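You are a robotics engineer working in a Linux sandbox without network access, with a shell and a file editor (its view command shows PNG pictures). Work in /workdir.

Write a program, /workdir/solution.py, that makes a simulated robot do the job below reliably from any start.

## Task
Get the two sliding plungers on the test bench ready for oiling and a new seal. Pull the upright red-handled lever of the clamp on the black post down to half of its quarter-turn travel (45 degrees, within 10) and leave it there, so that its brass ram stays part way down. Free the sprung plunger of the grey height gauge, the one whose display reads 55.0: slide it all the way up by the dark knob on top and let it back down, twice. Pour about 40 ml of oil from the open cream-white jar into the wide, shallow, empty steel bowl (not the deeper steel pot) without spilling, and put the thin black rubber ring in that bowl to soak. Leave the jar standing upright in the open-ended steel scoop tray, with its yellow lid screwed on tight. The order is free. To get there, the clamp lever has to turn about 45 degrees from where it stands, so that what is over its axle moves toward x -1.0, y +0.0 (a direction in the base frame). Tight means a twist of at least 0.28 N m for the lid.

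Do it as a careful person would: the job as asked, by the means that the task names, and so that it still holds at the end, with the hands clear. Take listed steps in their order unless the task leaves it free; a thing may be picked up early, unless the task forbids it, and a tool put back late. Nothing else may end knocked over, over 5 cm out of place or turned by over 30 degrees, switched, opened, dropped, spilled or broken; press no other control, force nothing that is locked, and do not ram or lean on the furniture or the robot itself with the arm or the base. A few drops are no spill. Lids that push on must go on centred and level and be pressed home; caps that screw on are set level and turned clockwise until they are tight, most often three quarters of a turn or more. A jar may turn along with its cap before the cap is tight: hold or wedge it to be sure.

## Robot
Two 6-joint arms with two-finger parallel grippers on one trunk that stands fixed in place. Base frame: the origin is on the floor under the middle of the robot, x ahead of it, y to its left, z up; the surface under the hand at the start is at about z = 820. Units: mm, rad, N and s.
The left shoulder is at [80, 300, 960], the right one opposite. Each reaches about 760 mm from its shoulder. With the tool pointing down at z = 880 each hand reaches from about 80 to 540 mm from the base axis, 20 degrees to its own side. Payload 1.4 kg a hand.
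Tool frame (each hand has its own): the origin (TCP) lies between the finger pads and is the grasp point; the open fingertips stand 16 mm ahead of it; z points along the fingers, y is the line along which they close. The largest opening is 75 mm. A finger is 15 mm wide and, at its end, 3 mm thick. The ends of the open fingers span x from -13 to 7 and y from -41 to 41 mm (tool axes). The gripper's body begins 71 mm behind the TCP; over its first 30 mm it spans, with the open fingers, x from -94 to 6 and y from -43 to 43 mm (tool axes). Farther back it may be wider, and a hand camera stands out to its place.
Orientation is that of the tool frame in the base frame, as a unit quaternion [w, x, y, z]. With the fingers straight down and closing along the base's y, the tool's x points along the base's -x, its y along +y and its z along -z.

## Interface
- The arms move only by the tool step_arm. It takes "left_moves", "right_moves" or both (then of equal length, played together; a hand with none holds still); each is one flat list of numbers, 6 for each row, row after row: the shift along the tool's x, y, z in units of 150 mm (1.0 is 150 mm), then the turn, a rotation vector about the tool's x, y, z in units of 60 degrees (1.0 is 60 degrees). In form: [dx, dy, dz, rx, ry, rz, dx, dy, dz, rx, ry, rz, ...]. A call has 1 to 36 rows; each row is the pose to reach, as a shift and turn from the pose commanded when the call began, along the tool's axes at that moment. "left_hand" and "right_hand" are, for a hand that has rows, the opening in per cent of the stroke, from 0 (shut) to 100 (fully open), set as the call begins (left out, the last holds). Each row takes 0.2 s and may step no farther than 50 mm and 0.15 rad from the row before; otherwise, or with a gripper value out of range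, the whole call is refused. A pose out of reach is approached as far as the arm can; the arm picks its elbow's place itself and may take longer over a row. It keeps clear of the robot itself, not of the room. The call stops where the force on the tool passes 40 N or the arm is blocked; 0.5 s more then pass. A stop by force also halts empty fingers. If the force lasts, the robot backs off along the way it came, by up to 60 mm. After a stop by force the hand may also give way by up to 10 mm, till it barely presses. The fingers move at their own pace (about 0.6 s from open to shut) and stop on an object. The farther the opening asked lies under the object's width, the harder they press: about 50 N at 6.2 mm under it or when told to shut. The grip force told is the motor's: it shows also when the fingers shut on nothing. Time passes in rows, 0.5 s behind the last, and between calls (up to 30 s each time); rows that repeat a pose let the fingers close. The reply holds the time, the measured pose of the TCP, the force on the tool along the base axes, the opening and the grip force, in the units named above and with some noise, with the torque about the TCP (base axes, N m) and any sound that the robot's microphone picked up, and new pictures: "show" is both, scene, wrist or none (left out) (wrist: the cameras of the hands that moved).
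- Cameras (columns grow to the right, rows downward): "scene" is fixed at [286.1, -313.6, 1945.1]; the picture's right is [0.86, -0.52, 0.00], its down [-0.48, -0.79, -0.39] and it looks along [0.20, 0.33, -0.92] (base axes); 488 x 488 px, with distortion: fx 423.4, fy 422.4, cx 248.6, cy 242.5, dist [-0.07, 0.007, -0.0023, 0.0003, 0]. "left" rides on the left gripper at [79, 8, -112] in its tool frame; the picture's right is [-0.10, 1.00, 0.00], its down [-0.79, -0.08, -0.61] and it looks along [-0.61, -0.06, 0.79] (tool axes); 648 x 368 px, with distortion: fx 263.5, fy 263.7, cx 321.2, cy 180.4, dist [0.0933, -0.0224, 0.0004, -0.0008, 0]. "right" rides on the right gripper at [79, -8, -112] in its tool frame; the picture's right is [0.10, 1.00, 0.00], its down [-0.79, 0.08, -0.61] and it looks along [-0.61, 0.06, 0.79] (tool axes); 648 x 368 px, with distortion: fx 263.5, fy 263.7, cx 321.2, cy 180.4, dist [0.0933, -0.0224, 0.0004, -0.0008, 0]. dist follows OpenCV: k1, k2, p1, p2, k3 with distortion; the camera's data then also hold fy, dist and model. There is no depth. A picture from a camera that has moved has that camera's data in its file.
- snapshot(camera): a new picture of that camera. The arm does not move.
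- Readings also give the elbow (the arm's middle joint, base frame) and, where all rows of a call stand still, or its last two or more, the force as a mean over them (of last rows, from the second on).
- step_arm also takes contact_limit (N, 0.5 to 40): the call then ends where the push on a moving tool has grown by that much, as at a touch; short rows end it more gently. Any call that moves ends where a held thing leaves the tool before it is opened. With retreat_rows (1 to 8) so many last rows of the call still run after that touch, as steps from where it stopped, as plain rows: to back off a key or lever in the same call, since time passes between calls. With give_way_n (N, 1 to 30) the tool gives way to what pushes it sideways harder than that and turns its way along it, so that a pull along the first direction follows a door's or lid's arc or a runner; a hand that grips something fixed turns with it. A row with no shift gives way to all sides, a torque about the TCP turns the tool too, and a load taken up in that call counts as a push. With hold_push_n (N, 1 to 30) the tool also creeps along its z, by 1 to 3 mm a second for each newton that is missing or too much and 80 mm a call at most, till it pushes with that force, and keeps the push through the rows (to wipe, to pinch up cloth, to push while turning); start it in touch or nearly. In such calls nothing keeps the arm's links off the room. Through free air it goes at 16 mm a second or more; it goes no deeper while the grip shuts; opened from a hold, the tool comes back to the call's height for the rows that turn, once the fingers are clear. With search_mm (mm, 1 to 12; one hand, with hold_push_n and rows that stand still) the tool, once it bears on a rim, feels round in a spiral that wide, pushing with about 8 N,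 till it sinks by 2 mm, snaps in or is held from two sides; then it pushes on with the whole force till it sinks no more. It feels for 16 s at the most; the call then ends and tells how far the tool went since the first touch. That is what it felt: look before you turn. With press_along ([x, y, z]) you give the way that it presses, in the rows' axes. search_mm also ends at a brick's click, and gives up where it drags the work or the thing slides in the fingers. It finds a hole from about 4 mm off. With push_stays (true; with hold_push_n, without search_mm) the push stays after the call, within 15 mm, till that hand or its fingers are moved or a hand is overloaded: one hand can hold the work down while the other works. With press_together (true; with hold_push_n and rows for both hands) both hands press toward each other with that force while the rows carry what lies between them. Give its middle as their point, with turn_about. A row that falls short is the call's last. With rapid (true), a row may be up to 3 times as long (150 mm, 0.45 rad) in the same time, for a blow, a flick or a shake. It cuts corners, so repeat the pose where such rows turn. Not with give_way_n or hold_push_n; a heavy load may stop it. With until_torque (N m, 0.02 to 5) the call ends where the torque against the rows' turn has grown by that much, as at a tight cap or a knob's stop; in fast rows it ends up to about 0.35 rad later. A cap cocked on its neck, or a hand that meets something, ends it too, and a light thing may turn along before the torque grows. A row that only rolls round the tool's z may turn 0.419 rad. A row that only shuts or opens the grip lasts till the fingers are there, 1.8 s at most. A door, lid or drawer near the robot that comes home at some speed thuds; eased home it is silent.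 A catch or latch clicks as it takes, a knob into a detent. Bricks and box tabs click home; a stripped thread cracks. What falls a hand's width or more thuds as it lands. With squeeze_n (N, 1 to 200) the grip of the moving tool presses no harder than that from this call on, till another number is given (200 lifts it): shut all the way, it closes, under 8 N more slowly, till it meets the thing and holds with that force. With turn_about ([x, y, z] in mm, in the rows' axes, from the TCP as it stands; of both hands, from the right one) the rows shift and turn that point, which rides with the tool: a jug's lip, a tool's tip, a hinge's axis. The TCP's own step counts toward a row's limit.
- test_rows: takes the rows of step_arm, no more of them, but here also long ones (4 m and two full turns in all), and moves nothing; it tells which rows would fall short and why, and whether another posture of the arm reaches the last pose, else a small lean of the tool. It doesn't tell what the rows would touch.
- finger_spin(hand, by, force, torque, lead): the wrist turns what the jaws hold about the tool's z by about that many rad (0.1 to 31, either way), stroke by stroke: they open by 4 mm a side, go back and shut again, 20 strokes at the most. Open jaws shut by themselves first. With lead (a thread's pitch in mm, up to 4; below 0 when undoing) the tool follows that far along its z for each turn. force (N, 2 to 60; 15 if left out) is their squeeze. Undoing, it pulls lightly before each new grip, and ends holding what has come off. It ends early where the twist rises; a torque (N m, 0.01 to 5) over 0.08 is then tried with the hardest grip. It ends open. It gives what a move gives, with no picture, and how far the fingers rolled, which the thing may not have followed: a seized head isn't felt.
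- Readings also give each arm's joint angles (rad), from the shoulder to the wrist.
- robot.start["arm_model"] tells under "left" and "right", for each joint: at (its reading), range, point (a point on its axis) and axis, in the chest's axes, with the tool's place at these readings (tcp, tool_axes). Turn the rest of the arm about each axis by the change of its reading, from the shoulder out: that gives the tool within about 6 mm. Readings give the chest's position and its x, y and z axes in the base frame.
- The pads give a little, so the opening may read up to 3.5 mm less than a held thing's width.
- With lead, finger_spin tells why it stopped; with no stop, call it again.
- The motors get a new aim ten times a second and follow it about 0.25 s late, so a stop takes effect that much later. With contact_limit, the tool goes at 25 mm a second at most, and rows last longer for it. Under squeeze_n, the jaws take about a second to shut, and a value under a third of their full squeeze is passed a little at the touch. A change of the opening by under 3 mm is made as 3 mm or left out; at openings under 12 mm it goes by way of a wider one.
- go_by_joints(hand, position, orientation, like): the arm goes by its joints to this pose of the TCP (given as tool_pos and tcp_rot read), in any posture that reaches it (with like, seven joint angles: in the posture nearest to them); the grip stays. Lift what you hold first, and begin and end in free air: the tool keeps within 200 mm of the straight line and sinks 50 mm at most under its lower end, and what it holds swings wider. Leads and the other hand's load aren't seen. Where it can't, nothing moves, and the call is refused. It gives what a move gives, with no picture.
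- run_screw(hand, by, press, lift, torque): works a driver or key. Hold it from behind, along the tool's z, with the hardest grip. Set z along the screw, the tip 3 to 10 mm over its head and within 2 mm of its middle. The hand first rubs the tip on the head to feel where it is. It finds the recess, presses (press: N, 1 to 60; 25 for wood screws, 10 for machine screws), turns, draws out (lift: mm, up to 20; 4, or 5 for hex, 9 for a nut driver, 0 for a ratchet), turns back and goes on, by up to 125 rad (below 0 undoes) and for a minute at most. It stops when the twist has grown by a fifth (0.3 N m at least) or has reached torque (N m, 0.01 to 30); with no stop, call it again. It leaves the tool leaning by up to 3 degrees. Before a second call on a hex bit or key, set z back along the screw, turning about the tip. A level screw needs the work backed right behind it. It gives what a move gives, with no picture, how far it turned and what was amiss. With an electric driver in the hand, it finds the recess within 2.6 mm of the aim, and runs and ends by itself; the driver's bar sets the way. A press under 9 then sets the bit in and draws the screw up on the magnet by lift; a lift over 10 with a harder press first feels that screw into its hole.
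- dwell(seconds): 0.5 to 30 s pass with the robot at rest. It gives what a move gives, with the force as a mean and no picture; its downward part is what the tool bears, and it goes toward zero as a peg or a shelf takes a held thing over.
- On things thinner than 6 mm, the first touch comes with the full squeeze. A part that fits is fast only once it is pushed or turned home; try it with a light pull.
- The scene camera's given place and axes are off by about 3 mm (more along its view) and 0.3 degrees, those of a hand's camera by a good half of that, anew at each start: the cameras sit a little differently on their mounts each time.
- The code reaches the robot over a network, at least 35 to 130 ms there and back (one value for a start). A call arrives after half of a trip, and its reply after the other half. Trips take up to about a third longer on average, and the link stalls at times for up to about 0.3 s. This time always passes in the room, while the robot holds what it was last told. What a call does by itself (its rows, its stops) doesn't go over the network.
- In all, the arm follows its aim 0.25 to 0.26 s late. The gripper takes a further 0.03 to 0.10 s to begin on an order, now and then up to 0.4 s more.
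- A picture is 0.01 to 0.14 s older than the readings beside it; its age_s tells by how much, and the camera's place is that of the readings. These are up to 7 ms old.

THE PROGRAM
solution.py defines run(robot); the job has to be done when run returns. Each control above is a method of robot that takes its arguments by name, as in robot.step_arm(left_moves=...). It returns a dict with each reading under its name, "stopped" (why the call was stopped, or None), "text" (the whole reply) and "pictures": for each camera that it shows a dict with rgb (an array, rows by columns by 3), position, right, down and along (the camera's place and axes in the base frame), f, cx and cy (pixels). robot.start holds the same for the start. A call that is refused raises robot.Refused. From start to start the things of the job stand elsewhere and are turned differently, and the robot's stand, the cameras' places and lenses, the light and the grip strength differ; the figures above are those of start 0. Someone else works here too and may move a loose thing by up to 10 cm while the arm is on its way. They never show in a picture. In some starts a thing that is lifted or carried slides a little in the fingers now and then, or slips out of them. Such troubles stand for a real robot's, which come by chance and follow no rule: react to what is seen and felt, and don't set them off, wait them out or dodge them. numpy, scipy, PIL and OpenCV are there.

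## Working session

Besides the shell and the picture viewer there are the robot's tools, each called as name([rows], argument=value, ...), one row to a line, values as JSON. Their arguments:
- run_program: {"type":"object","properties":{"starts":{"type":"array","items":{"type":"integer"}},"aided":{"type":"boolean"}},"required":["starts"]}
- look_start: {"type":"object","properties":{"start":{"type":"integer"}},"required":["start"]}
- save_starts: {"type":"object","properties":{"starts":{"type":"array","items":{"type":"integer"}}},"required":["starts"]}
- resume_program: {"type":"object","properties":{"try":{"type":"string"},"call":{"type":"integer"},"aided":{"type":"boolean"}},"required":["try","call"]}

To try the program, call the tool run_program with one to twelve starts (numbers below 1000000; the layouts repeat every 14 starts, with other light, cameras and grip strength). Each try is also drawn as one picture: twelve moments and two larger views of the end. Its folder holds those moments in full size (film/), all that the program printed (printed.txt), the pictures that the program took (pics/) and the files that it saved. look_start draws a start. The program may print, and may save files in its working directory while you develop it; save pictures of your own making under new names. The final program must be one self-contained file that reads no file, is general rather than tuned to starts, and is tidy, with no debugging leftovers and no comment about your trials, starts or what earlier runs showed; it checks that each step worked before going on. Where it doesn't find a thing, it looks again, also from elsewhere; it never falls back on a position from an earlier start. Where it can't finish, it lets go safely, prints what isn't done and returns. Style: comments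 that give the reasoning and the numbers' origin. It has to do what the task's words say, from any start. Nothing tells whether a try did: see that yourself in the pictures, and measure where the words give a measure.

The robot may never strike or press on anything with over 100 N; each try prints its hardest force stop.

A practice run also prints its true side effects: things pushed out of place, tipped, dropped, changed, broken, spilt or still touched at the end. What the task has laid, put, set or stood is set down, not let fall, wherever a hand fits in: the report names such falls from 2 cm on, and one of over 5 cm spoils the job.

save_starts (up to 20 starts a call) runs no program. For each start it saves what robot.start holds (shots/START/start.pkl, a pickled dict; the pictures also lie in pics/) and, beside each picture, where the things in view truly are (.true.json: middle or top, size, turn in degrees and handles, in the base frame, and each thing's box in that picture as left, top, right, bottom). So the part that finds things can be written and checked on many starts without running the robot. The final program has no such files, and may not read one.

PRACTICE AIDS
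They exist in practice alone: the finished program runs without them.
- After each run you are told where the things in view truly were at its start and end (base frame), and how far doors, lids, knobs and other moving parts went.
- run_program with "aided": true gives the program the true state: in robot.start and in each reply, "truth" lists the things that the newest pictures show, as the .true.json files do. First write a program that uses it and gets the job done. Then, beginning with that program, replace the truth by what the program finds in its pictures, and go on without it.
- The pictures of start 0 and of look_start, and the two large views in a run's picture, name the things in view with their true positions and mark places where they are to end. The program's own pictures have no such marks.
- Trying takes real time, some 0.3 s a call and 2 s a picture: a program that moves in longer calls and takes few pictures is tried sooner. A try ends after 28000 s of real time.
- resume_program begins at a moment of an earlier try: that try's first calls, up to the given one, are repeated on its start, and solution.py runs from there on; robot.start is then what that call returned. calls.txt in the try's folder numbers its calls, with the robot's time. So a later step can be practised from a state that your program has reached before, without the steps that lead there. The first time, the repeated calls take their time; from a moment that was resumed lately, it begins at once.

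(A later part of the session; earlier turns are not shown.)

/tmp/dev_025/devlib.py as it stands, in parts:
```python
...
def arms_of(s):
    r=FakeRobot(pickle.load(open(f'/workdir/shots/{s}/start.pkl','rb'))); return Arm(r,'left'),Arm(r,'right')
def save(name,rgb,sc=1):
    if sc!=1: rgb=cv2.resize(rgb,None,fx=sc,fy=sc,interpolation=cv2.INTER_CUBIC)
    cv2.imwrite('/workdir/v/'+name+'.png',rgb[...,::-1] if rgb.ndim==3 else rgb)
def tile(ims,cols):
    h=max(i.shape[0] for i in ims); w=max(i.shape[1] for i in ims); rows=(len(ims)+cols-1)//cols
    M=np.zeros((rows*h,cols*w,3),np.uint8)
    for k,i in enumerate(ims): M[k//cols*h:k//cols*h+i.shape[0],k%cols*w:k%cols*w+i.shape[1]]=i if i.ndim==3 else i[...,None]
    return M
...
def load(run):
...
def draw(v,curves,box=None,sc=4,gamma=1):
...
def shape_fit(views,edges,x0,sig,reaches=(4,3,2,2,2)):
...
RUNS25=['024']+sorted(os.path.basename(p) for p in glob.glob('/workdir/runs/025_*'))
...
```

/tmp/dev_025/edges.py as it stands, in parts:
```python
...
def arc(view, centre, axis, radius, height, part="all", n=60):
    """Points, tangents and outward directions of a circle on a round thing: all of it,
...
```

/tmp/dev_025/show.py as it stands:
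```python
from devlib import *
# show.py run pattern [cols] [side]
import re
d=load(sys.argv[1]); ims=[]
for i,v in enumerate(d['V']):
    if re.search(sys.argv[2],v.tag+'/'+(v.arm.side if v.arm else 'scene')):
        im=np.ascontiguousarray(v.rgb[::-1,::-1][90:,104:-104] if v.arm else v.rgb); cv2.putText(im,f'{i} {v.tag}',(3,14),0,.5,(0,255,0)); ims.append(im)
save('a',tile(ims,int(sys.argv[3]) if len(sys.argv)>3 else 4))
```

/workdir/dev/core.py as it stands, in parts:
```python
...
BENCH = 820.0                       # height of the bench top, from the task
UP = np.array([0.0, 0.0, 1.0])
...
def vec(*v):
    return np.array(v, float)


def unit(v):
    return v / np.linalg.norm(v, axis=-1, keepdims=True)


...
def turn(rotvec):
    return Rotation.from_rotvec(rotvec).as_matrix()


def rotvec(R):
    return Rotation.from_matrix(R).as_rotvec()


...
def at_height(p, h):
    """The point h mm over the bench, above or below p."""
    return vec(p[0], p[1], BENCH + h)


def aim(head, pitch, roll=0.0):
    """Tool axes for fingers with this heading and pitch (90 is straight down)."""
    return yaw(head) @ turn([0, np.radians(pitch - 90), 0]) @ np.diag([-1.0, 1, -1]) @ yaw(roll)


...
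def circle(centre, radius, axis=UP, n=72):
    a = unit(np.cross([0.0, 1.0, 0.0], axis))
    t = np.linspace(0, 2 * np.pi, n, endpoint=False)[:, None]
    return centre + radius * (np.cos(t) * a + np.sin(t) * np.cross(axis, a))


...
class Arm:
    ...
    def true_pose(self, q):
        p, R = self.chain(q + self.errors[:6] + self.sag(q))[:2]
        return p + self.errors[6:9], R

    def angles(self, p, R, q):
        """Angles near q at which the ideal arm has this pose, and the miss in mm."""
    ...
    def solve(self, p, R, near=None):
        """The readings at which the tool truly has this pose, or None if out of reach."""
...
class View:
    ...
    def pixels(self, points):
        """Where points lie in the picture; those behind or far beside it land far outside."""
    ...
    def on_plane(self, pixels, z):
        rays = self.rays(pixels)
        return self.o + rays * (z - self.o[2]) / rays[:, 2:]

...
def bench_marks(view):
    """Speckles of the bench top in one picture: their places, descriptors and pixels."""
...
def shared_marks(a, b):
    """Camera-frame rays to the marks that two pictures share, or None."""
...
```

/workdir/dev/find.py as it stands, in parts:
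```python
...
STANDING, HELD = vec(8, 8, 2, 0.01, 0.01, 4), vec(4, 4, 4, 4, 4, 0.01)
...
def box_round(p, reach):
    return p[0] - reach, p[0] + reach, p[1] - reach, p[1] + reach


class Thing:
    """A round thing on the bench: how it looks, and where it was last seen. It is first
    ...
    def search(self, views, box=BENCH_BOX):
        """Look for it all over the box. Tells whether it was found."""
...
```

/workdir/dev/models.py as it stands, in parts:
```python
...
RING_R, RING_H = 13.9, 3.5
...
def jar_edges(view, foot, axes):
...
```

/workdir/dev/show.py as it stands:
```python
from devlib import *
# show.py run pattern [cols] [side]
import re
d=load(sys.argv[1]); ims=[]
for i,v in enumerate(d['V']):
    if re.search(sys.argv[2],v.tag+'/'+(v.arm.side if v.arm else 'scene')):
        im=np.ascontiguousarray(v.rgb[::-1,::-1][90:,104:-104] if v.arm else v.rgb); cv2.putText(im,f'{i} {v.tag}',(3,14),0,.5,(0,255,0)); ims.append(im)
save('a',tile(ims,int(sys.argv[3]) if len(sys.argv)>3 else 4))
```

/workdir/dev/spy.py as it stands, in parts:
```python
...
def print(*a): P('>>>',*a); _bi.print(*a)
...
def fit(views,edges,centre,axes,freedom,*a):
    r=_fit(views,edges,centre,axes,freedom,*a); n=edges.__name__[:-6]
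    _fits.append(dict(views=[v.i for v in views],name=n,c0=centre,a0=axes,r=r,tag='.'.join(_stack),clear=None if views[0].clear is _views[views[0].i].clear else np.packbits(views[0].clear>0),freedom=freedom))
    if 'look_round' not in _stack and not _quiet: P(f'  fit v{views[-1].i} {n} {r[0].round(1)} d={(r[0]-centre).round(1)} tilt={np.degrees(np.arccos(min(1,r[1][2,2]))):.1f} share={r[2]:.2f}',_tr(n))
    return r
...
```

```bash
cd /workdir/dev; sed -n '231,330p' ../runs/026_start51/out.txt | cut -c1-170; cat > t51.py <<'E'
from devlib import *
d=load(sys.argv[1]); lo,hi=int(sys.argv[2]),int(sys.argv[3])
for s,a in d['A'].items(): print(s,np.degrees(a.errors[:6]),a.errors[6:9],'\n',a.limits.T)
for e in d['plays']:
    if lo<=e['call']<=hi: print(e['call']+1,e['side'][0],len(e['qs']),e['tag'][-25:],'goal',e['qs'][-1],'miss',(e['q1']-e['qs'][-1]).round(3))
E
python t51.py 026_start51 116 130; python t51.py 026_start51 165 175 | tail -8
```

```text
    325 l n3 p=[314.2  -0.7 939.2] e=[-1.3  0.3 -2.1] F=[0. 1. 1.] o=56.3
    326 l n12 p=[323.8 -10.5 927.1] e=[-0.4  0.9  0.3] F=[-4.  3. -1.] o=56.3
    327 l n8 p=[326.2 -13.8 918.8] e=[-0.  -0.2  3.8] F=[ 4. -4.  6.] o=56.3
    328 l n1 p=[326.7 -12.9 917.5] e=[ 0.5  0.9 -0.4] F=[-4.  4.  8.] o=56.3
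    329 l n23 p=[331.4 -14.3 917.2] e=[ 4.6  2.1 -0.7] F=[2. 0. 9.] o=56.3 T=0.06/-0.09
    330 l n3 p=[330.2 -14.7 919. ] e=[3.4 1.6 1.2] F=[ 1. -0. -1.] o=56.3 T=0.02/-0.08
    331 l n4 p=[331.3 -14.4 939.7] e=[ 1.1  0.2 -1.2] F=[-6.  7. -4.] o=56.3
[331 t476.7] jar_hangs
  fit v130 body [330.6 -13.4 841.5] d=[ 1.8 -0.5  0.7] tilt=1.1 share=0.90 c=[326.0, -23.0, 885.0] t=1
  fit v130 body [324.6 -14.2 820.1] d=[ 2.  -2.8  0.1] tilt=0.0 share=0.14 c=[326.0, -23.0, 885.0] t=1
[332 t476.7] tighten
[332 t476.7] carry left [ 300.  160. 1055.] 
    333 l n3 p=[328.3  -3.3 934.3] e=[-1.  -0.6 -2.5] F=[ 5. -7.  1.] o=56.3
  held v131 closed jar [326.5  -3.3 839.7] tilt=1.1 slid=3.9 [0.96 0.92 0.9  0.35 0.25 0.37] c=[321.0, -13.0, 880.0] t=1
    335 l n8 p=[322.5  44.5 941.3] e=[1.6 0.7 1.9] F=[ 6. -7.  1.] o=56.3
  held v132 closed jar [321.6  33.6 846.2] tilt=6.2 slid=1.5 [0.9  0.9  0.76 0.39 0.17 0.24] c=[316.0, 29.0, 887.0] t=6
    337 l n8 p=[310.8  91.4 984.1] e=[-1.7  1.   0.1] F=[ 0.  0. -1.] o=56.3
  held v133 closed jar [314.4  70.5 890.5] tilt=12.1 slid=0.9 [0.9  0.89 0.88 0.33 0.28 0.13] c=[307.0, 70.0, 931.0] t=12
    339 l n8 p=[ 303.9  136.9 1031.3] e=[-0.3  0.1  0.1] F=[ 5. -1.  2.] o=56.3
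  held v134 closed jar [315.3 107.8 939.2] tilt=17.7 slid=1.3 [0.89 0.9  0.91 0.92 0.27 0.23] c=[304.0, 110.0, 980.0] t=18
    341 l n4 p=[ 300.1  160.9 1055.6] e=[0.1 0.8 0.8] F=[ 1. -1.  0.] o=56.3
  held v135 closed jar [315.7 129.3 966.9] tilt=20.3 slid=2.1 [0.94 0.88 0.87 0.86 0.26 0.25] c=[303.0, 133.0, 1005.0] t=20
    344 r n3 p=[257.9  53.3 996.7] e=[ 1.2 -1.3 -9. ] F=[-4. -4.  0.] o=75.0
  fit v136 closed_jar [315.7 124.9 968.8] d=[-0.1 -4.3  1.8] tilt=19.9 share=0.78 c=[303.0, 133.0, 1005.0] t=20
    346 r n4 p=[ 279.4   83.7 1002.1] e=[0.8 0.9 1. ] F=[-3. -1.  3.] o=75.0
  fit v137 closed_jar [315.3 125.9 968.6] d=[-0.4  0.9 -0.1] tilt=19.3 share=0.82 c=[303.0, 133.0, 1005.0] t=20
    348 r n4 p=[294.7 106.3 995.1] e=[-0.4 -2.1 -1. ] F=[-3. -3. -0.] o=75.0
    349 r n5 p=[311.1 131.4 992. ] e=[ 0.5 -0.   0.4] F=[-2. -3.  0.] o=75.0
    350 r n6 p=[311.1 132.  991.7] e=[-0.   0.7 -0.3] F=[-2. -3.  0.] o=66.8
    351 l n5 p=[ 301.6  159.5 1055. ] e=[ 0.9 -1.1 -0.9] F=[-4.  1. -4.] o=56.3 T=0.11/-0.02
    352 l n5 p=[ 302.2  159.1 1054.9] e=[ 0.7 -0.9 -1.3] F=[-4.  1. -5.] o=56.3 T=0.15/-0.07
    353 l n5 p=[ 302.9  158.6 1054.8] e=[ 0.8 -0.9 -1.5] F=[-4.  1. -4.] o=56.3 T=0.10/-0.04
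    354 l n5 p=[ 303.8  157.8 1055. ] e=[ 1.4 -1.  -1.6] F=[-3.  2. -4.] o=56.3 T=0.06/-0.09
    355 l n5 p=[ 304.   157.3 1055.5] e=[ 1.4 -0.9 -1.3] F=[-3.  2. -4.] o=56.3 T=0.09/-0.09
    356 l n5 p=[ 303.7  156.9 1055.9] e=[ 1.  -0.5 -1.1] F=[-2.  3. -3.] o=56.3 T=0.02/-0.01
    357 l n5 p=[ 304.6  156.3 1056.7] e=[ 2.1 -0.5 -0.5] F=[-3.  4. -4.] o=56.3 T=0.07/-0.07
    358 l n5 p=[ 304.9  155.8 1056.2] e=[ 2.4 -0.2 -1.1] F=[ 1.  2. -0.] o=56.3 T=0.09/0.01
    359 r n6 p=[313.9 131.6 993.8] e=[2.8 0.3 1.9] F=[-1. -2.  1.] o=75.0
    360 l n19 p=[ 300.8  159.9 1055. ] e=[ 0.3 -0.9 -0.2] F=[ 2. -1.  0.] o=56.3 T=-0.02/-0.08
    361 r n6 p=[313.4 131.9 993.5] e=[2.3 0.6 1.5] F=[-1. -1.  1.] o=66.4
    362 l n5 p=[ 302.4  158.  1055.2] e=[ 1.4 -2.6 -0.1] F=[-4.  1. -5.] o=56.3 T=0.15/-0.15
    363 l n5 p=[ 303.4  157.6 1055.3] e=[ 1.6 -2.4 -0.3] F=[-3.  1. -4.] o=56.3 T=0.10/-0.06
    364 l n5 p=[ 303.6  157.2 1055.4] e=[ 1.3 -2.3 -0.4] F=[-3.  1. -4.] o=56.3 T=0.08/-0.04
    365 l n5 p=[ 304.   156.7 1056. ] e=[ 1.3 -2.3 -0. ] F=[-3.  2. -3.] o=56.3 T=0.06/-0.07
    366 l n5 p=[ 304.6  156.2 1055.8] e=[ 1.7 -2.1 -0.4] F=[-3.  2. -3.] o=56.3 T=0.14/-0.10
    367 l n5 p=[ 305.7  155.2 1056.3] e=[ 2.8 -2.3 -0.1] F=[-4.  2. -5.] o=56.3 T=0.30/-0.19
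    368 l n3 p=[ 306.3  154.4 1056.9] e=[ 3.4 -2.9  0.4] F=[-1.  2. -3.] o=56.3 T=0.35/-0.28
    369 l n3 p=[ 306.6  153.9 1056.9] e=[ 3.5 -3.   0.4] F=[-1.  2. -2.] o=56.3 T=0.48/-0.30
    370 l n3 p=[ 306.7  153.7 1056.7] e=[ 3.4 -2.9  0.1] F=[-1.  2. -3.] o=56.3 T=0.49/-0.38
    371 l n3 p=[ 307.1  153.1 1057. ] e=[ 3.8 -3.2  0.4] F=[-3.  3. -4.] o=56.3 T=0.46/-0.30
    372 l n3 p=[ 308.4  152.1 1057.5] e=[ 5.1 -4.   0.7] F=[-1.  2. -3.] o=56.3 T=0.84/-0.62
    373 r n6 p=[314.7 132.  994.2] e=[3.6 0.6 2.3] F=[-1. -1.  1.] o=75.0
    374 r n10 p=[ 244.6   34.4 1018. ] e=[-0.5  1.3  6.6] F=[ 3.  4. -1.] o=75.0
  held v138 closed jar [323.2 122.5 966.2] tilt=20.4 slid=3.6 [0.77 0.38 0.18 0.26 0.27 0.16] c=[309.0, 128.0, 1008.0] t=21
[376 t545.5] put_in_tray
[376 t545.5] carry left [ 429.6  200.9 1001.2] 
    377 l n4 p=[ 325.2  133.7 1024.2] e=[-0.2 -1.2 -2.2] F=[-3.  2. -0.] o=56.3
  held v139 closed jar [340.3 106.  933.1] tilt=18.8 slid=0.8 [0.8  0.77 0.31 0.24 0.29 0.28] c=[328.0, 111.0, 975.0] t=19
    379 l n9 p=[395.8  94.9 962.9] e=[ 0.  -0.7  1.4] F=[-6.  4. -4.] o=56.3
  held v140 closed jar [408.6  78.7 869. ] tilt=12.1 slid=0.3 [0.98 0.98 0.37 0.35 0.32 0.31] c=[396.0, 76.0, 913.0] t=12
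    381 l n12 p=[424.5 202.4 998. ] e=[ 1.5 -0.3 -2.8] F=[-10.   3.  -6.] o=56.3
  held v141 closed jar [430.3 199.9 903.3] tilt=4.1 slid=1.5 [0.82 0.82 0.4  0.32 0.2  0.28] c=[422.0, 191.0, 948.0] t=4
  held v142 closed jar [430.4 200.1 903.5] tilt=4.1 slid=0.3 [0.79 0.81 0.37 0.36 0.25 0.27] c=[422.0, 191.0, 949.0] t=4
  fit v142 tray [430.2 201.6 819.8] d=[ 0.7  1.5 -0.2] tilt=0.0 share=0.62 
    384 l n1 p=[428.  202.4 995.7] e=[ 0.7 -0.   1.8] F=[ 4. -0.  1.] o=56.3
    385 l n5 p=[429.7 201.2 951.1] e=[-0.8 -0.4 -0.4] F=[1. 1. 1.] o=56.3
[385 t555.8] lower left [430.6 201.5 916.5] 
    386 l n3 p=[431.8 201.9 929.9] e=[1.4 0.3 1.5] F=[ 7. -2.  0.] o=56.3
    387 l n7 p=[429.8 199.8 916. ] e=[-0.7 -1.7  6.6] F=[ 3. -0.  5.] o=56.3
    388 l n1 p=[428.  200.6 918.6] e=[-2.5 -0.9  2.6] F=[-4.  2. -3.] o=56.3
    389 l n6 p=[428.4 200.2 918.7] e=[-2.1 -1.5  2.8] F=[ 1.  0. -2.] o=73.3
    390 l n6 p=[429.  200.6 986.1] e=[-1.2 -1.   0.2] F=[-4.  2. -2.] o=73.3
  fit v143 closed_jar [427.3 199.7 823.8] d=[ 0.1 -0.6  3.8] tilt=0.0 share=0.95 c=[423.0, 190.0, 866.0] t=0
  fit v143 tray [428.9 199.7 820.2] d=[-1.2 -1.9  0.4] tilt=0.0 share=0.66 
[392 t566.5] free_plunger
[392 t566.5] home_in left  [ 679.5   70.  1069. ]  
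    394 l n1 p=[ 553.7  116.  1107.1] e=[ 1.  -1.1  1.9] F=[ 1. -1. -4.] o=60.3
  fit v144 knob [ 679.    67.9 1068.3] d=[-0.5 -2.1 -0.7] tilt=0.0 share=0.81 c=[670.0, 60.0, 1030.0] n=-0.0
    396 l n3 p=[ 605.7   96.3 1086.5] e=[-0.9  1.5 -2.5] F=[-6.  3. -2.] o=60.3
  fit v145 knob [ 681.7   66.9 1067.8] d=[ 2.7 -1.  -0.5] tilt=0.0 share=0.79 c=[670.0, 60.0, 1030.0] n=-0.0
    398 l n2 p=[ 645.8   79.8 1080.9] e=[ 0.3 -0.6  2.7] F=[-10.   3.  -4.] o=60.3
  fit v146 knob [ 686.2   67.1 1068.1] d=[4.5 0.2 0.3] tilt=0.0 share=0.96 c=[670.0, 60.0, 1030.0] n=-0.0
    400 l n6 p=[ 686.4   68.4 1069.6] e=[0.2 1.2 1.5] F=[-8.  3. -2.] o=60.3
    401 l n6 p=[ 687.7   68.8 1069. ] e=[ 1.3  0.4 -0.5] F=[-9.  3. -1.] o=19.1
    ['heard: thud']
    402 l n12 p=[ 687.3   66.3 1110. ] e=[  1.1  -0.9 -18.2] F=[-5.  3. -5.] o=19.1
    403 l n4 p=[ 687.6   66.2 1110.6] e=[  1.4  -1.  -29.6] F=[-10.   4.  -8.] o=19.1
    404 l n14 p=[ 687.    66.1 1069.7] e=[ 0.8 -1.1  5.6] F=[ 6. -2.  3.] o=19.1
    405 l n6 p=[ 686.4   66.9 1067. ] e=[ 0.2 -0.2  2.9] F=[ 4. -2.  2.] o=59.8
    406 l n5 p=[ 651.4   80.5 1073.7] e=[ 1.4 -0.1 -4.7] F=[ 7. -2.  2.] o=59.8
  fit v147 knob [ 685.8   66.5 1070. ] d=[-0.4 -0.7  1.9] tilt=0.0 share=0.94 c=[670.0, 60.0, 1030.0] n=-0.0
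    408 l n5 p=[ 686.7   67.4 1072.8] e=[0.5 0.3 4.7] F=[-9.  3. -2.] o=59.8
    409 l n6 p=[ 687.3   68.4 1072.8] e=[ 0.6  1.  -0. ] F=[-5.  1. -0.] o=19.3
    ['heard: thud']
    410 l n12 p=[ 686.7   66.3 1113.6] e=[  0.5  -0.8 -14.5] F=[-10.   5.  -8.] o=19.3
    411 l n4 p=[ 687.    66.1 1113.8] e=[  0.8  -1.  -26.4] F=[-10.   5.  -9.] o=19.3
    412 l n14 p=[ 686.    66.3 1073.5] e=[-0.2 -0.8  9.4] F=[ 7. -2.  4.] o=19.3
    413 l n6 p=[ 686.    66.7 1069.8] e=[-0.3 -0.6  5.7] F=[ 5. -2.  2.] o=59.2
    414 l n5 p=[ 649.3   79.5 1073.9] e=[-0.7 -1.1 -4.5] F=[ 7. -3.  1.] o=59.2
  fit v148 knob [ 685.8   65.9 1069.9] d=[-0.4 -1.2  1.7] tilt=0.0 share=0.96 c=[670.0, 60.0, 1030.0] n=-0.0
left [ 0.01 -0.39 -0.9   1.09  0.7   1.62] [ 9.06 10.24 -0.22] 
 [[-2.58 -1.54  0.03 -1.54  0.03 -2.06]
 [ 3.02  2.06  3.05  1.54  3.11  2.06]]
right [-0.55 -0.47 -0.93 -3.72 -2.12  0.47] [-9.53  6.73  2.21] 
 [[-2.58 -1.54  0.03 -1.54  0.03 -2.06]
 [ 3.02  2.06  3.05  1.54  3.11  2.06]]
118 r 18 _oil.move.approach.travel goal [ 0.61  0.91  0.55  1.39  1.6  -0.03] miss [ 0.01  0.05 -0.06  0.04  0.    0.01]
119 r 1 pour_oil.move.approach goal [ 0.61  0.91  0.55  1.39  1.6  -0.03] miss [ 0.   -0.04  0.04 -0.05  0.   -0.  ]
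121 r 3 pour_oil.move.approach goal [ 0.61  1.04  0.47  1.34  1.6  -0.03] miss [-0.    0.01  0.    0.   -0.01 -0.  ]
123 r 3 pour_oil.move goal [ 0.62  1.07  0.54  1.24  1.6  -0.02] miss [-0.   -0.01  0.03 -0.    0.   -0.  ]
125 r 6 pour_oil.move goal [ 0.62  1.15  0.52  1.17  1.6  -0.02] miss [-0.    0.04 -0.1   0.06 -0.    0.  ]
126 r 6 clear_hands goal [ 0.62  1.19  0.43  1.23  1.6  -0.02] miss [-0.   -0.03  0.08 -0.06  0.    0.  ]
127 r 6 clear_hands goal [ 0.62  1.06  0.42  1.37  1.6  -0.02] miss [-0.   -0.05  0.12 -0.09  0.   -0.  ]
128 r 6 clear_hands goal [ 0.62  1.01  0.55  1.28  1.6  -0.02] miss [-0. -0.  0. -0.  0.  0.]
129 r 6 clear_hands goal [ 0.62  0.86  0.56  1.38  1.6  -0.02] miss [ 0.    0.02 -0.07  0.04 -0.   -0.  ]
130 r 18 clear_hands.park.travel goal [-0.56 -0.35  1.98  1.15  1.59 -0.05] miss [-0.01 -0.04  0.06 -0.02 -0.   -0.  ]
 [[-2.58 -1.54  0.03 -1.54  0.03 -2.06]
 [ 3.02  2.06  3.05  1.54  3.11  2.06]]
167 r 18 _oil.move.approach.travel goal [0.64 0.93 0.5  1.43 1.7  0.25] miss [ 0.01  0.01 -0.03  0.03  0.   -0.  ]
168 r 1 pour_oil.move.approach goal [0.64 0.93 0.5  1.43 1.7  0.25] miss [ 0.   -0.02  0.04 -0.04  0.01  0.  ]
170 r 2 pour_oil.move.approach goal [0.63 1.06 0.44 1.37 1.7  0.24] miss [ 0.    0.03 -0.05  0.04 -0.    0.  ]
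173 r 6 clear_hands goal [0.63 1.09 0.39 1.41 1.69 0.24] miss [-0.    0.03 -0.04  0.01 -0.   -0.  ]
174 r 6 clear_hands goal [0.65 0.86 0.55 1.39 1.69 0.25] miss [-0.   -0.03  0.07 -0.04  0.   -0.  ]
175 r 18 clear_hands.park.travel goal [-0.56 -0.35  1.98  1.15  1.59 -0.05] miss [-0.01 -0.   -0.03  0.01 -0.01 -0.01]
```

```bash
cd /workdir/dev; cat > t52.py <<'E'
from devlib import *
d=load('026_start51'); V=d['V']
ims=[]
for i in (67,68,47,89):
    v=V[i]; print(i,v.q,v.o,v.given[0])
    foot=vec(505.7,21.1,823) if i!=89 else vec(500,19.3,820.5)
    ims.append(draw(v,[e[0][0] for e in jar_edges(v,foot,np.eye(3))],box=(170,30,470,330),sc=2))
    print(fit([v],jar_edges,at_height(foot,0),np.eye(3),STANDING)[::2], fit([v],jar_edges,foot,np.eye(3),STANDING)[::2])
save('a',tile(ims,2))
E
python t52.py
```

```text
67 [0.64 0.91 0.53 1.39 1.7  0.24] [ 363.32  -43.88 1047.34] [ 363.   -56.  1050.1]
(array([505.7 ,  21.09, 823.43]), 0.9767441749572754) (array([505.58,  21.03, 823.6 ]), 0.9767441749572754)
68 [0.63 1.09 0.39 1.4  1.69 0.24] [ 381.09  -33.11 1003.69] [ 380.8  -44.9 1007.2]
(array([506.81,  21.87, 819.22]), 0.18565700948238373) (array([509.51,  22.61, 821.93]), 0.22405660152435303)
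47 [ 0.61  1.05  0.48  1.34  1.6  -0.03] [ 400.29  -63.59 1001.24] [ 400.1  -75.2 1005.8]
(array([504.  ,  23.66, 822.81]), 0.9089034199714661) (array([503.9 ,  23.61, 822.94]), 0.9094082117080688)
89 [0.65 0.9  0.73 1.26 1.83 0.81] [ 363.71   -1.49 1004.26] [ 357.6  -11.5 1004.2]
(array([500.11,  19.32, 820.52]), 0.9115634560585022) (array([500.09,  19.31, 820.55]), 0.9056811332702637)
```

View /workdir/v/a.png

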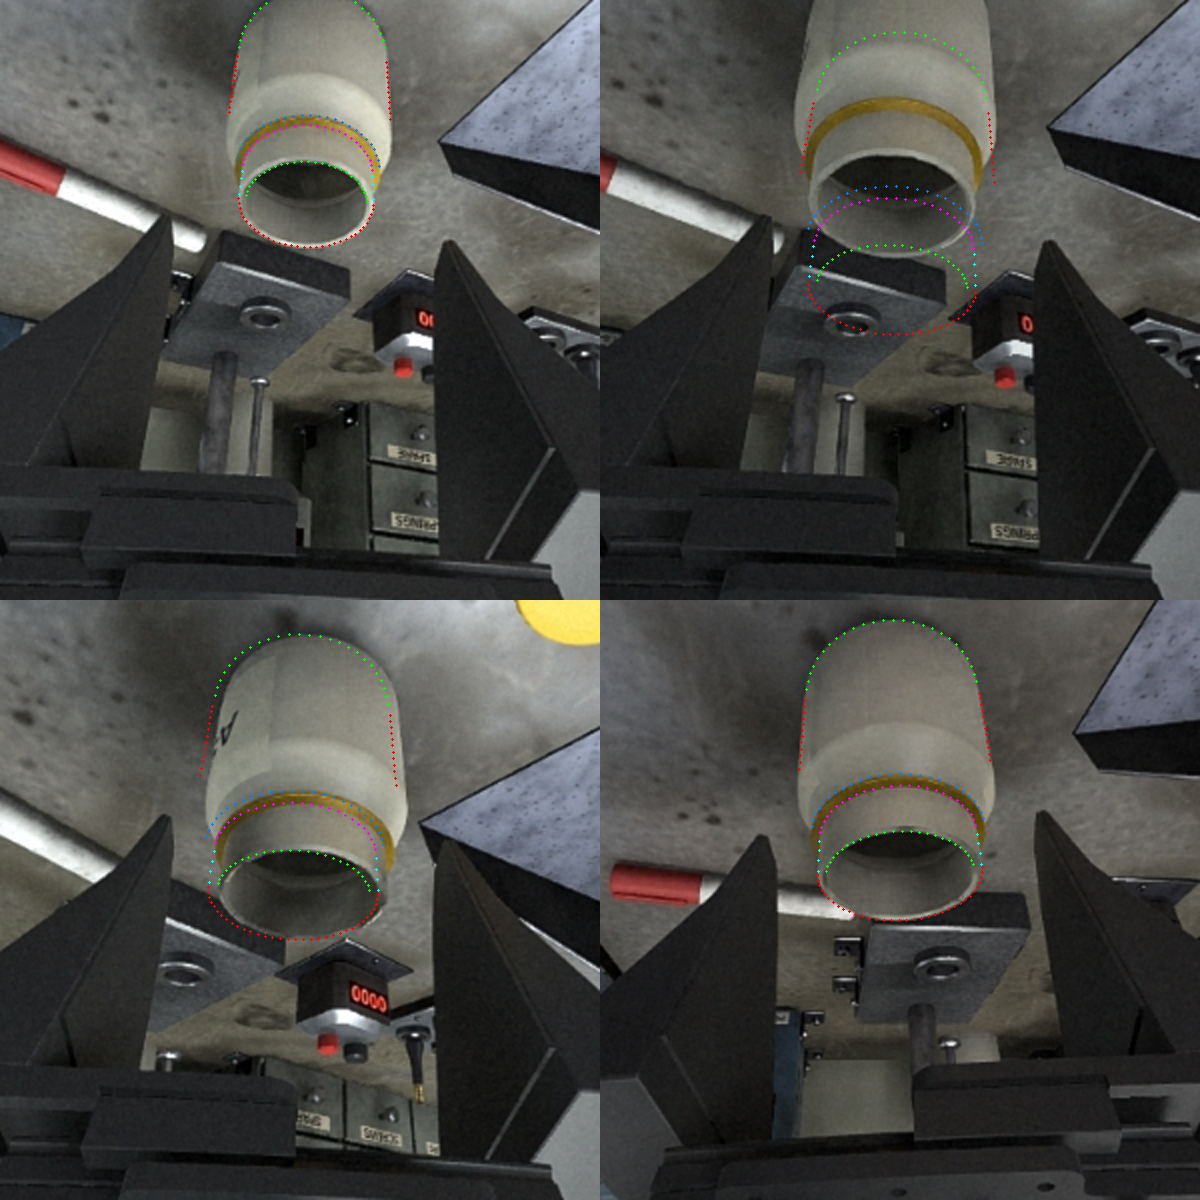

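```bash
cd /workdir/dev; cat > t53.py <<'E'
from devlib import *
d=load('026_start51'); V=d['V']
def pnp(i,j):
    a,b=V[i],V[j]
    g=lambda v: cv2.cvtColor(v.rgb,cv2.COLOR_RGB2GRAY)
    S=cv2.SIFT_create(3000,contrastThreshold=0.005)
    ka,da=S.detectAndCompute(g(a),a.clear); kb,db=S.detectAndCompute(g(b),b.clear)
    m=[x for x,y in cv2.BFMatcher().knnMatch(da,db,k=2) if x.distance<.8*y.distance]
    P=a.on_plane([ka[x.queryIdx].pt for x in m],BENCH); U=np.array([kb[x.trainIdx].pt for x in m])
    ok,r,t,inl=cv2.solvePnPRansac(P,U,b.K,b.dist,reprojectionError=1.2,iterationsCount=3000)
    R=cv2.Rodrigues(r)[0].T; o=-R@t.ravel()
    print(i,j,len(m),len(inl),'do',o-b.o,'drot',np.degrees(rotvec(R@b.R.T)),'q',b.q)
for i,j in((67,68),(46,47),(47,48),(88,89),(67,47),(47,68)): pnp(i,j)
for k in range(167,174):
    c=d['calls'][k]; print(k+1,c[0],{x:c[2][x] for x in c[2] if x.startswith('right_') and x[6:9] in('too','joi','elb')}, c[2].get('time'))
print(d['calls'][169][2]['text'])
print(d['calls'][170][2]['text'])
E
python t53.py
```

```text
67 68 412 8 do [-16.63 528.79   6.07] drot [-104.79   -6.77    2.06] q [0.63 1.09 0.39 1.4  1.69 0.24]
46 47 364 8 do [296.01 219.86 -56.27] drot [-60.11  80.17   0.33] q [ 0.61  1.05  0.48  1.34  1.6  -0.03]
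47 48 429 13 do [ 2.01e+09 -1.33e+09  2.86e+08] drot [169.22 -17.77 -37.9 ] q [ 0.62  1.05  0.56  1.24  1.6  -0.02]
88 89 354 5 do [504.16  90.85 -42.45] drot [-18.68 113.21   0.35] q [0.65 0.9  0.73 1.26 1.83 0.81]
67 47 252 7 do [351.17 294.27 -41.77] drot [-71.59  83.33   0.3 ] q [ 0.61  1.05  0.48  1.34  1.6  -0.03]
47 68 272 6 do [ 375.48  194.67 -189.48] drot [-57.12 113.21  -0.56] q [0.63 1.09 0.39 1.4  1.69 0.24]
168 step_arm {'right_tool_pos': [464.6, -12.9, 969.0], 'right_joint angles': [0.641, 0.915, 0.0, 0.532, 1.391, 1.705, 0.246], 'right_elbow': [243.8, -162.9, 1121.2]} 263.9
169 snapshot {} None
170 step_arm {'right_tool_pos': [479.0, -3.7, 923.8], 'right_joint angles': [0.635, 1.087, 0.0, 0.38, 1.408, 1.693, 0.239], 'right_elbow': [264.1, -148.8, 1083.1]} 265.0
171 snapshot {} None
172 snapshot {} None
173 step_arm {'right_tool_pos': [481.6, -2.1, 918.5], 'right_joint angles': [0.635, 1.114, 0.0, 0.354, 1.408, 1.693, 0.239], 'right_elbow': [267.1, -147.9, 1076.9]} 267.1
174 step_arm {'right_tool_pos': [458.5, -13.8, 985.1], 'right_joint angles': [0.644, 0.834, 0.0, 0.616, 1.354, 1.695, 0.248], 'right_elbow': [232.9, -171.0, 1137.0]} 268.9
time: 265.0
left_tool_pos: [246.2, 413.0, 1025.7]
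left_tcp_rot: [0.227, -0.237, 0.943, 0.059]
left_force: [0.1, 1.3, -1.1]
left_torque: [0.04, -0.04, -0.02]
left_opening: 75.0
left_gripper_force: 0.1
left_joint angles: [-0.552, -0.457, 0.0, 2.018, 1.11, 1.548, -0.054]
left_elbow: [-21.9, 249.0, 1197.1]
right_tool_pos: [479.0, -3.7, 923.8]
right_tcp_rot: [0.145, -0.187, 0.972, 0.001]
right_force: [0.4, 0.6, 1.1]
right_torque: [-0.05, 0.05, -0.01]
right_opening: 75.0
right_gripper_force: 0.1
right_joint angles: [0.635, 1.087, 0.0, 0.38, 1.408, 1.693, 0.239]
right_elbow: [264.1, -148.8, 1083.1]
right joints allow a turn about the tool's z of: [1.745, -2.269]
chest position: [0.1, 0.1, 959.8]
chest axes: [[1.0, 0.0, 0.0], [0.0, 1.0, 0.0], [0.0, 0.0, 1.0]]
taken
```

```bash
cd /workdir/dev; cat > t53.py <<'E'
from devlib import *
from scipy.optimize import least_squares
d=load('026_start51'); V=d['V']
ref=[v for v in V[50:67] if v.arm]; M=[bench_marks(v) for v in ref]
for j in (67,68,46,47,48,88,89,90):
    b=V[j]; mb=bench_marks(b); P=[];Rr=[]
    for v,m in zip(ref,M):
        s=m and mb and shared_marks(m,mb)
        if s:
            dd=s[0]@v.R.T; P.append(v.o+dd*((BENCH-v.o[2])/dd[:,2])[:,None]); Rr.append(s[1])
    if not P: print(j,'none'); continue
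    P=np.vstack(P); Rr=np.vstack(Rr)
    f=lambda x:(unit(P-b.o-x[:3])-Rr@(turn(np.radians(x[3:]))@b.R).T).ravel()*263
    r=least_squares(f,np.zeros(6),loss='cauchy'); print(j,len(P),r.x,np.median(np.abs(r.fun)),b.q)
E
python t53.py
```

```text
67 536 [-3.18 -3.51 -3.55 -0.32  0.25  0.41] 0.5123638325033455 [0.64 0.91 0.53 1.39 1.7  0.24]
68 518 [ 0.94 -3.47  9.22  2.32 -3.28  0.58] 0.5797394165469587 [0.63 1.09 0.39 1.4  1.69 0.24]
46 473 [ 0.48 -2.99 -5.64 -0.34  0.6   0.79] 0.4809109185286674 [ 0.61  0.87  0.6   1.34  1.6  -0.03]
47 478 [-1.43 -4.52 -5.02 -0.29 -0.2   0.52] 0.5266285006591089 [ 0.61  1.05  0.48  1.34  1.6  -0.03]
48 474 [ 0.93 -5.07 -3.52 -0.29  0.29  0.52] 0.5841475739794864 [ 0.62  1.05  0.56  1.24  1.6  -0.02]
88 517 [-1.39 -4.11 -5.79  0.63 -0.78  0.28] 0.49252743469112514 [0.68 0.87 0.61 1.38 1.83 0.84]
89 490 [-0.48 -3.28 -4.29  0.53 -0.81  0.3 ] 0.5198128189584449 [0.65 0.9  0.73 1.26 1.83 0.81]
90 500 [-0.43 -3.14 -3.9   0.47 -0.85  0.27] 0.5700058188972641 [0.63 0.92 0.82 1.13 1.82 0.79]
```

```bash
cd /workdir/dev; cat > t54.py <<'E'
from devlib import *
rows=[]
for r in RUNS25+sorted(os.path.basename(p) for p in glob.glob('/workdir/runs/026_*')):
    d=pickle.load(open(glob.glob(f'/workdir/runs/{r}*')[-1]+'/log.pkl','rb'))
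    for f in d['fits']:
        v=d['views'][f['views'][-1]]
        if v['arm'] and f['tag'].endswith('see') and v['q'][2]<0.62: rows.append((v['q'][2],v['q'][3],r,v['arm'],v['i'],f['name'],f['r'][2],(f['r'][0]-f['c0']).round(1),np.degrees(d['arms'][v['arm']]['errors'][1:4]).round(1),d['arms'][v['arm']]['errors'][6:9].round()))
for r in sorted(rows,key=lambda r:r[0]): print('%.2f %.2f %s %s v%d %s %.2f'%r[:7],*r[7:])
E
python t54.py
```

```text
0.39 1.40 026_start51 right v68 jar 0.20 [ 0.6  0.8 -1.3] [-0.5 -0.9 -3.7] [-10.   7.   2.]
0.39 1.40 026_start51 right v68 jar 0.41 [ 1.   2.3 -5.2] [-0.5 -0.9 -3.7] [-10.   7.   2.]
0.43 1.40 025_start46 right v24 bowl 0.84 [-0.3 -1.5  1.7] [-0.7 -0.5  2.6] [ 7.  1. -1.]
0.48 1.34 026_start51 right v47 jar 0.91 [-1.8  1.6  2.8] [-0.5 -0.9 -3.7] [-10.   7.   2.]
0.51 1.40 025_start45 left v26 jar 0.86 [ 5.1 -3.   2.4] [-0.4 -0.7  2.8] [ 9.  6. -1.]
0.53 1.39 026_start51 right v67 jar 0.98 [5.3 4.4 3.5] [-0.5 -0.9 -3.7] [-10.   7.   2.]
0.54 1.46 025_start51 left v50 jar 0.85 [-1.7 -1.   0.8] [-0.6 -0.5  0.9] [ 8. 11. -0.]
0.54 1.47 025_start52 left v26 jar 0.82 [ 2.7 -0.1  0.8] [-0.4 -0.7  2.8] [11.  4. -1.]
0.54 1.47 025_start46 left v27 jar 0.81 [-0.3  0.3  1.4] [-0.4 -1.1 -2.7] [-15.   5.   2.]
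0.55 1.33 025_start45 left v27 jar 0.77 [0.3 2.3 1.2] [-0.4 -0.7  2.8] [ 9.  6. -1.]
0.56 1.24 026_start51 right v48 jar 0.93 [-1.2  0.2  2.4] [-0.5 -0.9 -3.7] [-10.   7.   2.]
0.58 1.37 025_start46 right v23 ring 0.99 [1.6 1.4 1.1] [-0.7 -0.5  2.6] [ 7.  1. -1.]
0.58 1.37 025_start46 right v23 bowl 0.73 [5.6 4.  2. ] [-0.7 -0.5  2.6] [ 7.  1. -1.]
0.58 1.46 025_start50 right v23 ring 0.67 [0.8 0.4 0.5] [-0.8 -0.6 -1.1] [-5.  2.  1.]
0.58 1.46 025_start50 right v23 bowl 0.70 [ 1.   1.2 -1. ] [-0.8 -0.6 -1.1] [-5.  2.  1.]
0.58 1.31 025_start55 left v26 jar 0.76 [-0.2 -1.4  0.4] [-0.2 -1.2  1.2] [0. 6. 1.]
0.60 1.34 026_start51 right v46 jar 0.98 [4.5 4.4 4.3] [-0.5 -0.9 -3.7] [-10.   7.   2.]
0.61 1.38 026_start51 left v88 jar 0.98 [0.1 2.3 1. ] [-0.4 -0.9  1.1] [ 9. 10. -0.]
0.61 1.41 025_start42 left v26 jar 0.84 [-0.6 -1.1  0.2] [-0.5 -0.6  2.5] [14. -1. -3.]
0.61 1.44 025_start50 right v24 bowl 0.78 [ 0.3 -0.7 -2.1] [-0.8 -0.6 -1.1] [-5.  2.  1.]
0.61 1.32 025_start43 right v27 jar 0.63 [ 0.3  3.3 -0.9] [-1.1 -0.4  7. ] [27. -4. -6.]
0.62 1.32 025_start43 right v26 jar 0.80 [2.7 3.3 1.2] [-1.1 -0.4  7. ] [27. -4. -6.]
```

```bash
cd /workdir/dev; cat > t55.py <<'E'
from devlib import *
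import collections
D=collections.defaultdict(list)
for r in RUNS25+sorted(os.path.basename(p) for p in glob.glob('/workdir/runs/026_*')):
    d=pickle.load(open(glob.glob(f'/workdir/runs/{r}*')[-1]+'/log.pkl','rb'))
    m={}
    for e in d['plays']:
        t=e['side'][0]+' '+e['tag']; m[t]=min(m.get(t,9),e['qs'][:,2].min())
    for t,x in m.items(): D[t].append(x)
for t,x in sorted(D.items(),key=lambda i:min(i[1])):
    if min(x)<0.7: print(t,np.sort(x)[:8])
L,R=arms_of(0)
for z in (858,900,930,950):
    print(z,[(r,round(float(q[2]),2)) for r in range(380,480,10) if (q:=R.solve(R.points[0]*[1,1,0]+vec(r,0,z),aim(0,90))) is not None])
E
python t55.py
```

```text
r pour_oil.tip_out.carry [0.36 0.37 0.37 0.46 0.48 0.7  0.74 0.83]
r pour_oil.set_down.carry [0.37 0.38 0.46 0.5  0.51 0.7  0.74 0.86]
r clear_hands [0.39]
r park.travel [0.4  0.6  0.63 0.72 0.86 0.92 0.94 0.95]
r soak_ring [0.41 0.57 0.71 0.82 0.99 1.   1.01 1.26]
l let_go.set_down.lower [0.42 0.43 0.93]
l stow_jar.start_lid.carry [0.42 0.45 0.46 0.48 0.5  0.51 0.53 0.55]
l let_go.set_down.carry [0.43 0.53 0.78]
r pour_oil.move.approach [0.44 0.5  0.67 0.75 0.77 0.79 0.93 0.94]
l let_go [0.44 0.53 1.39 1.4  1.4  1.4  1.4  1.4 ]
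r let_go.park.travel [0.48 1.11 1.37 1.48 1.48 1.49 1.49 1.49]
r pour_oil.move.approach.travel [0.5  0.59 0.67 0.75 0.77 0.82 0.93 0.94]
r pour_oil.move [0.5  0.54 0.77 0.81 0.83 1.   1.   1.02]
l free_plunger [0.51 0.52 0.55 0.58 0.59 0.59 0.64 0.64]
l pour_oil.move.approach.travel [0.52 0.53 0.54 0.56 0.62 0.62 0.7  0.75]
l pour_oil.move.approach [0.52 0.53 0.54 0.54 0.56 0.62 0.62 0.75]
l pour_oil.move.shut_on [0.52 0.69 0.8  0.8  0.85 0.88 0.91 0.98]
l pour_oil.move.set_down.carry [0.53 0.55 0.58 0.72 0.76 0.78 0.8  0.8 ]
l pour_oil.move [0.54 0.61 0.66 0.67 0.75 0.79 0.8  0.85]
r pour_oil.move.set_down.carry [0.54 0.8  0.85 0.85 0.9  0.95 0.96 1.06]
l let_go.park.travel [0.55 0.57 1.37 1.47 1.48 1.49 1.49 1.49]
r clear_hands.park.travel [0.57 0.94 1.21 1.39]
r let_go [0.57 1.06 1.31 1.41 1.41 1.41 1.41 1.41]
r soak_ring.carry [0.58 0.6  0.74 0.82 0.82 0.92 0.95 1.01]
r pour_oil.move.shut_on [0.6  0.86 0.91 0.95 1.01 1.03 1.11 1.14]
r soak_ring.lower [0.66 0.68 0.8  0.89 1.04 1.08 1.08 1.3 ]
r soak_ring.take_ring [0.66 0.66 0.74 1.15 1.33 1.34 1.34 1.39]
r soak_ring.take_ring.approach [0.68 0.68 0.73 1.03 1.15 1.15 1.16 1.21]
r pour_oil.move.set_down.lower [0.68 1.36 1.47 1.6  1.61 1.81 1.83 1.86]
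l stow_jar.start_lid.approach.travel [0.69 0.79 0.8  0.81 0.85 0.85 0.87 0.9 ]
l stow_jar.start_lid.approach [0.69 0.79 0.8  0.81 0.85 0.86 0.87 0.9 ]
858 [(380, 1.42), (390, 1.35), (400, 1.28), (410, 1.2), (420, 1.12), (430, 1.03), (440, 0.93), (450, 0.81), (460, 0.67), (470, 0.45)]
900 [(380, 1.3), (390, 1.23), (400, 1.16), (410, 1.07), (420, 0.98), (430, 0.88), (440, 0.76), (450, 0.6)]
930 [(380, 1.2), (390, 1.13), (400, 1.04), (410, 0.95), (420, 0.85), (430, 0.72)]
950 [(380, 1.12), (390, 1.04), (400, 0.95), (410, 0.85)]
```

```bash
cd /workdir/dev; cat > t56.py <<'E'
from devlib import *
for r in RUNS25+sorted(os.path.basename(p) for p in glob.glob('/workdir/runs/026_*')):
    d=load(r); out=[]
    for tag in ('free_plunger','pull_lever'):
        es=[e for e in d['plays'] if e['tag'].startswith(tag)]
        if not es: continue
        e=min(es,key=lambda e:e['qs'][:,2].min()); q=e['qs'][e['qs'][:,2].argmin()]; a=d['A'][e['side']]
        out.append((e['side'],round(q[2],2),round(a.angles(*a.true_pose(q),q)[0][2],2)))
    print(r,out)
E
python t56.py; grep -h -E "OIL|HOLD|LEVER|>>>" ../runs/026_start{43,45,52}/out.txt; python show.py 026_start43 bowlpics 3
```

```text
024 [('left', np.float64(0.75), np.float64(0.81)), ('right', np.float64(1.08), np.float64(1.03))]
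025_start42 [('left', np.float64(1.1), np.float64(1.03)), ('right', np.float64(1.39), np.float64(1.43))]
025_start43 [('left', np.float64(0.72), np.float64(0.84)), ('right', np.float64(1.22), np.float64(1.08))]
025_start44 [('left', np.float64(0.68), np.float64(0.64)), ('right', np.float64(1.09), np.float64(1.15))]
025_start45 []
025_start46 [('left', np.float64(0.64), np.float64(0.83)), ('right', np.float64(1.2), np.float64(1.17))]
025_start47 [('left', np.float64(0.64), np.float64(0.45)), ('right', np.float64(1.17), np.float64(1.18))]
025_start48 [('left', np.float64(0.59), np.float64(0.68)), ('right', np.float64(1.12), np.float64(1.22))]
025_start50 [('left', np.float64(0.52), np.float64(0.6)), ('right', np.float64(1.1), np.float64(1.14))]
025_start51 [('left', np.float64(0.58), np.float64(0.52)), ('right', np.float64(1.07), np.float64(1.14))]
025_start52 []
025_start54 [('left', np.float64(0.51), np.float64(0.59)), ('right', np.float64(1.09), np.float64(1.12))]
025_start55 [('left', np.float64(0.59), np.float64(0.62)), ('right', np.float64(1.11), np.float64(1.14))]
026_start43 [('left', np.float64(0.72), np.float64(0.87)), ('right', np.float64(1.27), np.float64(1.14))]
026_start45 [('left', np.float64(0.83), np.float64(0.76)), ('right', np.float64(1.07), np.float64(1.1))]
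026_start51 [('left', np.float64(0.55), np.float64(0.44)), ('right', np.float64(1.06), np.float64(1.13))]
026_start52 [('left', np.float64(1.1), np.float64(1.05)), ('right', np.float64(1.47), np.float64(1.46))]
  OIL 40.875 118.5 [(40.375, 0.17), (41.125, 0.26), (40.625, 0.29)]
  HOLD aimed 74.8 believed 74.6 c=[461.0, -145.0, 945.0] t=74
  OIL 27.625 77.2 [(27.875, 0.18), (27.875, 0.3), (27.625, 0.37)]
>>> poured 41 ml of 118
  LEVER 43.75402677109604 c=[644.0, -208.0, 1050.0] n=43.2
>>> the lever stands at 44 degrees
>>> all done
  OIL 37.875 109.1 [(37.875, 0.23), (37.625, 0.33), (38.125, 0.33)]
  HOLD aimed 77.1 believed 76.9 c=[532.0, -230.0, 949.0] t=77
  OIL 25.125 69.4 [(25.125, 0.23), (24.625, 0.34), (25.375, 0.38)]
>>> poured 40 ml of 109
  LEVER 48.14199335700117 c=[640.0, -208.0, 1047.0] n=47.6
>>> the lever stands at 48 degrees
>>> all done
  OIL 33.125 94.3 [(32.875, 0.19), (33.375, 0.31), (33.125, 0.37)]
  HOLD aimed 81.0 believed 81.2 c=[490.0, -168.0, 955.0] t=82
  OIL 20.375 54.6 [(19.625, 0.19), (20.375, 0.32), (20.625, 0.39)]
>>> poured 40 ml of 94
  LEVER 48.492672748125266 c=[590.0, -258.0, 1047.0] n=47.3
>>> the lever stands at 48 degrees
>>> all done
```

View /workdir/v/a.png

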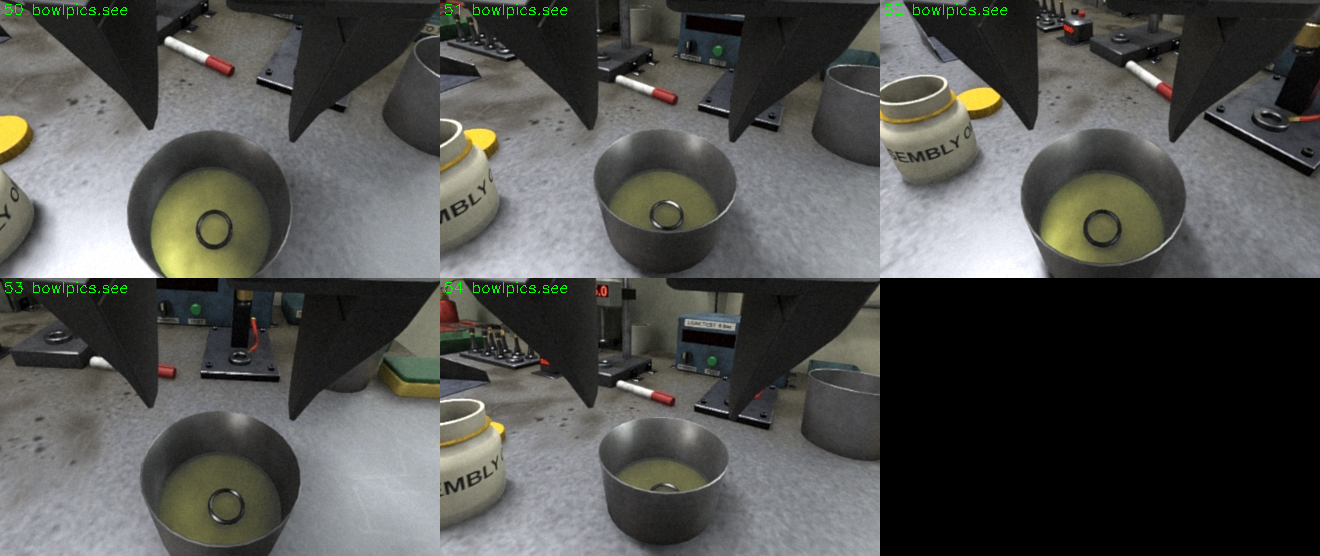

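```bash
cd /workdir/dev; cat > t57.py <<'E'
from devlib import *
ims=[]
for r in ('026_start43','026_start45','026_start51','026_start52'):
    d=load(r); V=[v for v in d['V'] if v.tag.startswith('bowlpics')]
    F={f['views'][-1]:f for f in d['fits'] if f['name']=='bowl'}
    before=[v for v in d['V'] if v.tag=='soak_ring.see'][-1]
    for v in V+[before]: v.o=v.o-(F[v.i]['r'][0]-vec(0,0,820))   # bowl frame
    c=vec(0,0,820)
    def oil(v,x): return [(arc(v,c+[x[0],x[1],0],UP,x[2],x[3],'far',90),'yellow','fall')]
    x,s=shape_fit(V,oil,[0,0,52,8],[2,2,4,4],(8,5,3,2,2)); print(r,'oil',x,s)
    rg=Thing('r',16,3.5,ring_edges,[(RING_R, RING_H / 2, 4.0, "grey", "dark")]); rg.search(V[:1],box_round(c,45))
    def ring(v,x): return [(arc(v,c+[x[0],x[1],0],UP,x[2],x[3],n=36),'black','dark')]
    y,s=shape_fit(V[:4],ring,[*rg.foot[:2],13.9,5],[2,2,.01,4],(5,3,2,2)); print('   ring',y,s)
    y,s=shape_fit([before],ring,[*rg.foot[:2],13.9,5],[2,2,.01,4],(5,3,2,2)); print('   ring before',y,s)
    v=V[0]; uv=v.pixels(c+[0,0,20])[0].astype(int); box=(uv[0]-110,max(0,uv[1]-110),uv[0]+110,uv[1]+110)
    if len(ims)<4:
        ims.append(draw(v,[circle(c+[x[0],x[1],x[3]],x[2],n=24)],box,3)); v=before;uv=v.pixels(c+[0,0,20])[0].astype(int); box=(uv[0]-110,max(0,uv[1]-110),uv[0]+110,uv[1]+110); ims.append(draw(v,[circle(c+[x[0],x[1],x[3]],x[2],n=24)],box,3,.6))
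save('a',tile(ims,2))
E
python t57.py
```

```text
026_start43 oil [-0.84 -0.43 51.31  4.16] 0.7140893340110779
   ring [-4.22 -5.16 13.9   3.3 ] 0.6179652214050293
   ring before [-4.59 -5.89 13.9   6.51] 0.8504380583763123
026_start45 oil [ 0.51  0.18 51.53  1.72] 0.6202460527420044
   ring [-7.4   1.79 13.9   8.04] 0.7821065783500671
   ring before [-6.95  1.28 13.9   7.15] 0.8055555820465088
026_start51 oil [-0.89 -0.22 51.11  4.16] 0.6968535780906677
   ring [-4.84 -1.99 13.9   4.32] 0.5967597365379333
   ring before [-4.47 -3.21 13.9   7.4 ] 0.8857345581054688
026_start52 oil [-0.26 -0.   51.58  2.94] 0.6980331540107727
   ring [-4.62 -0.29 13.9   7.63] 0.6089048981666565
   ring before [-4.47 -1.05 13.9   7.81] 0.8488070368766785
```

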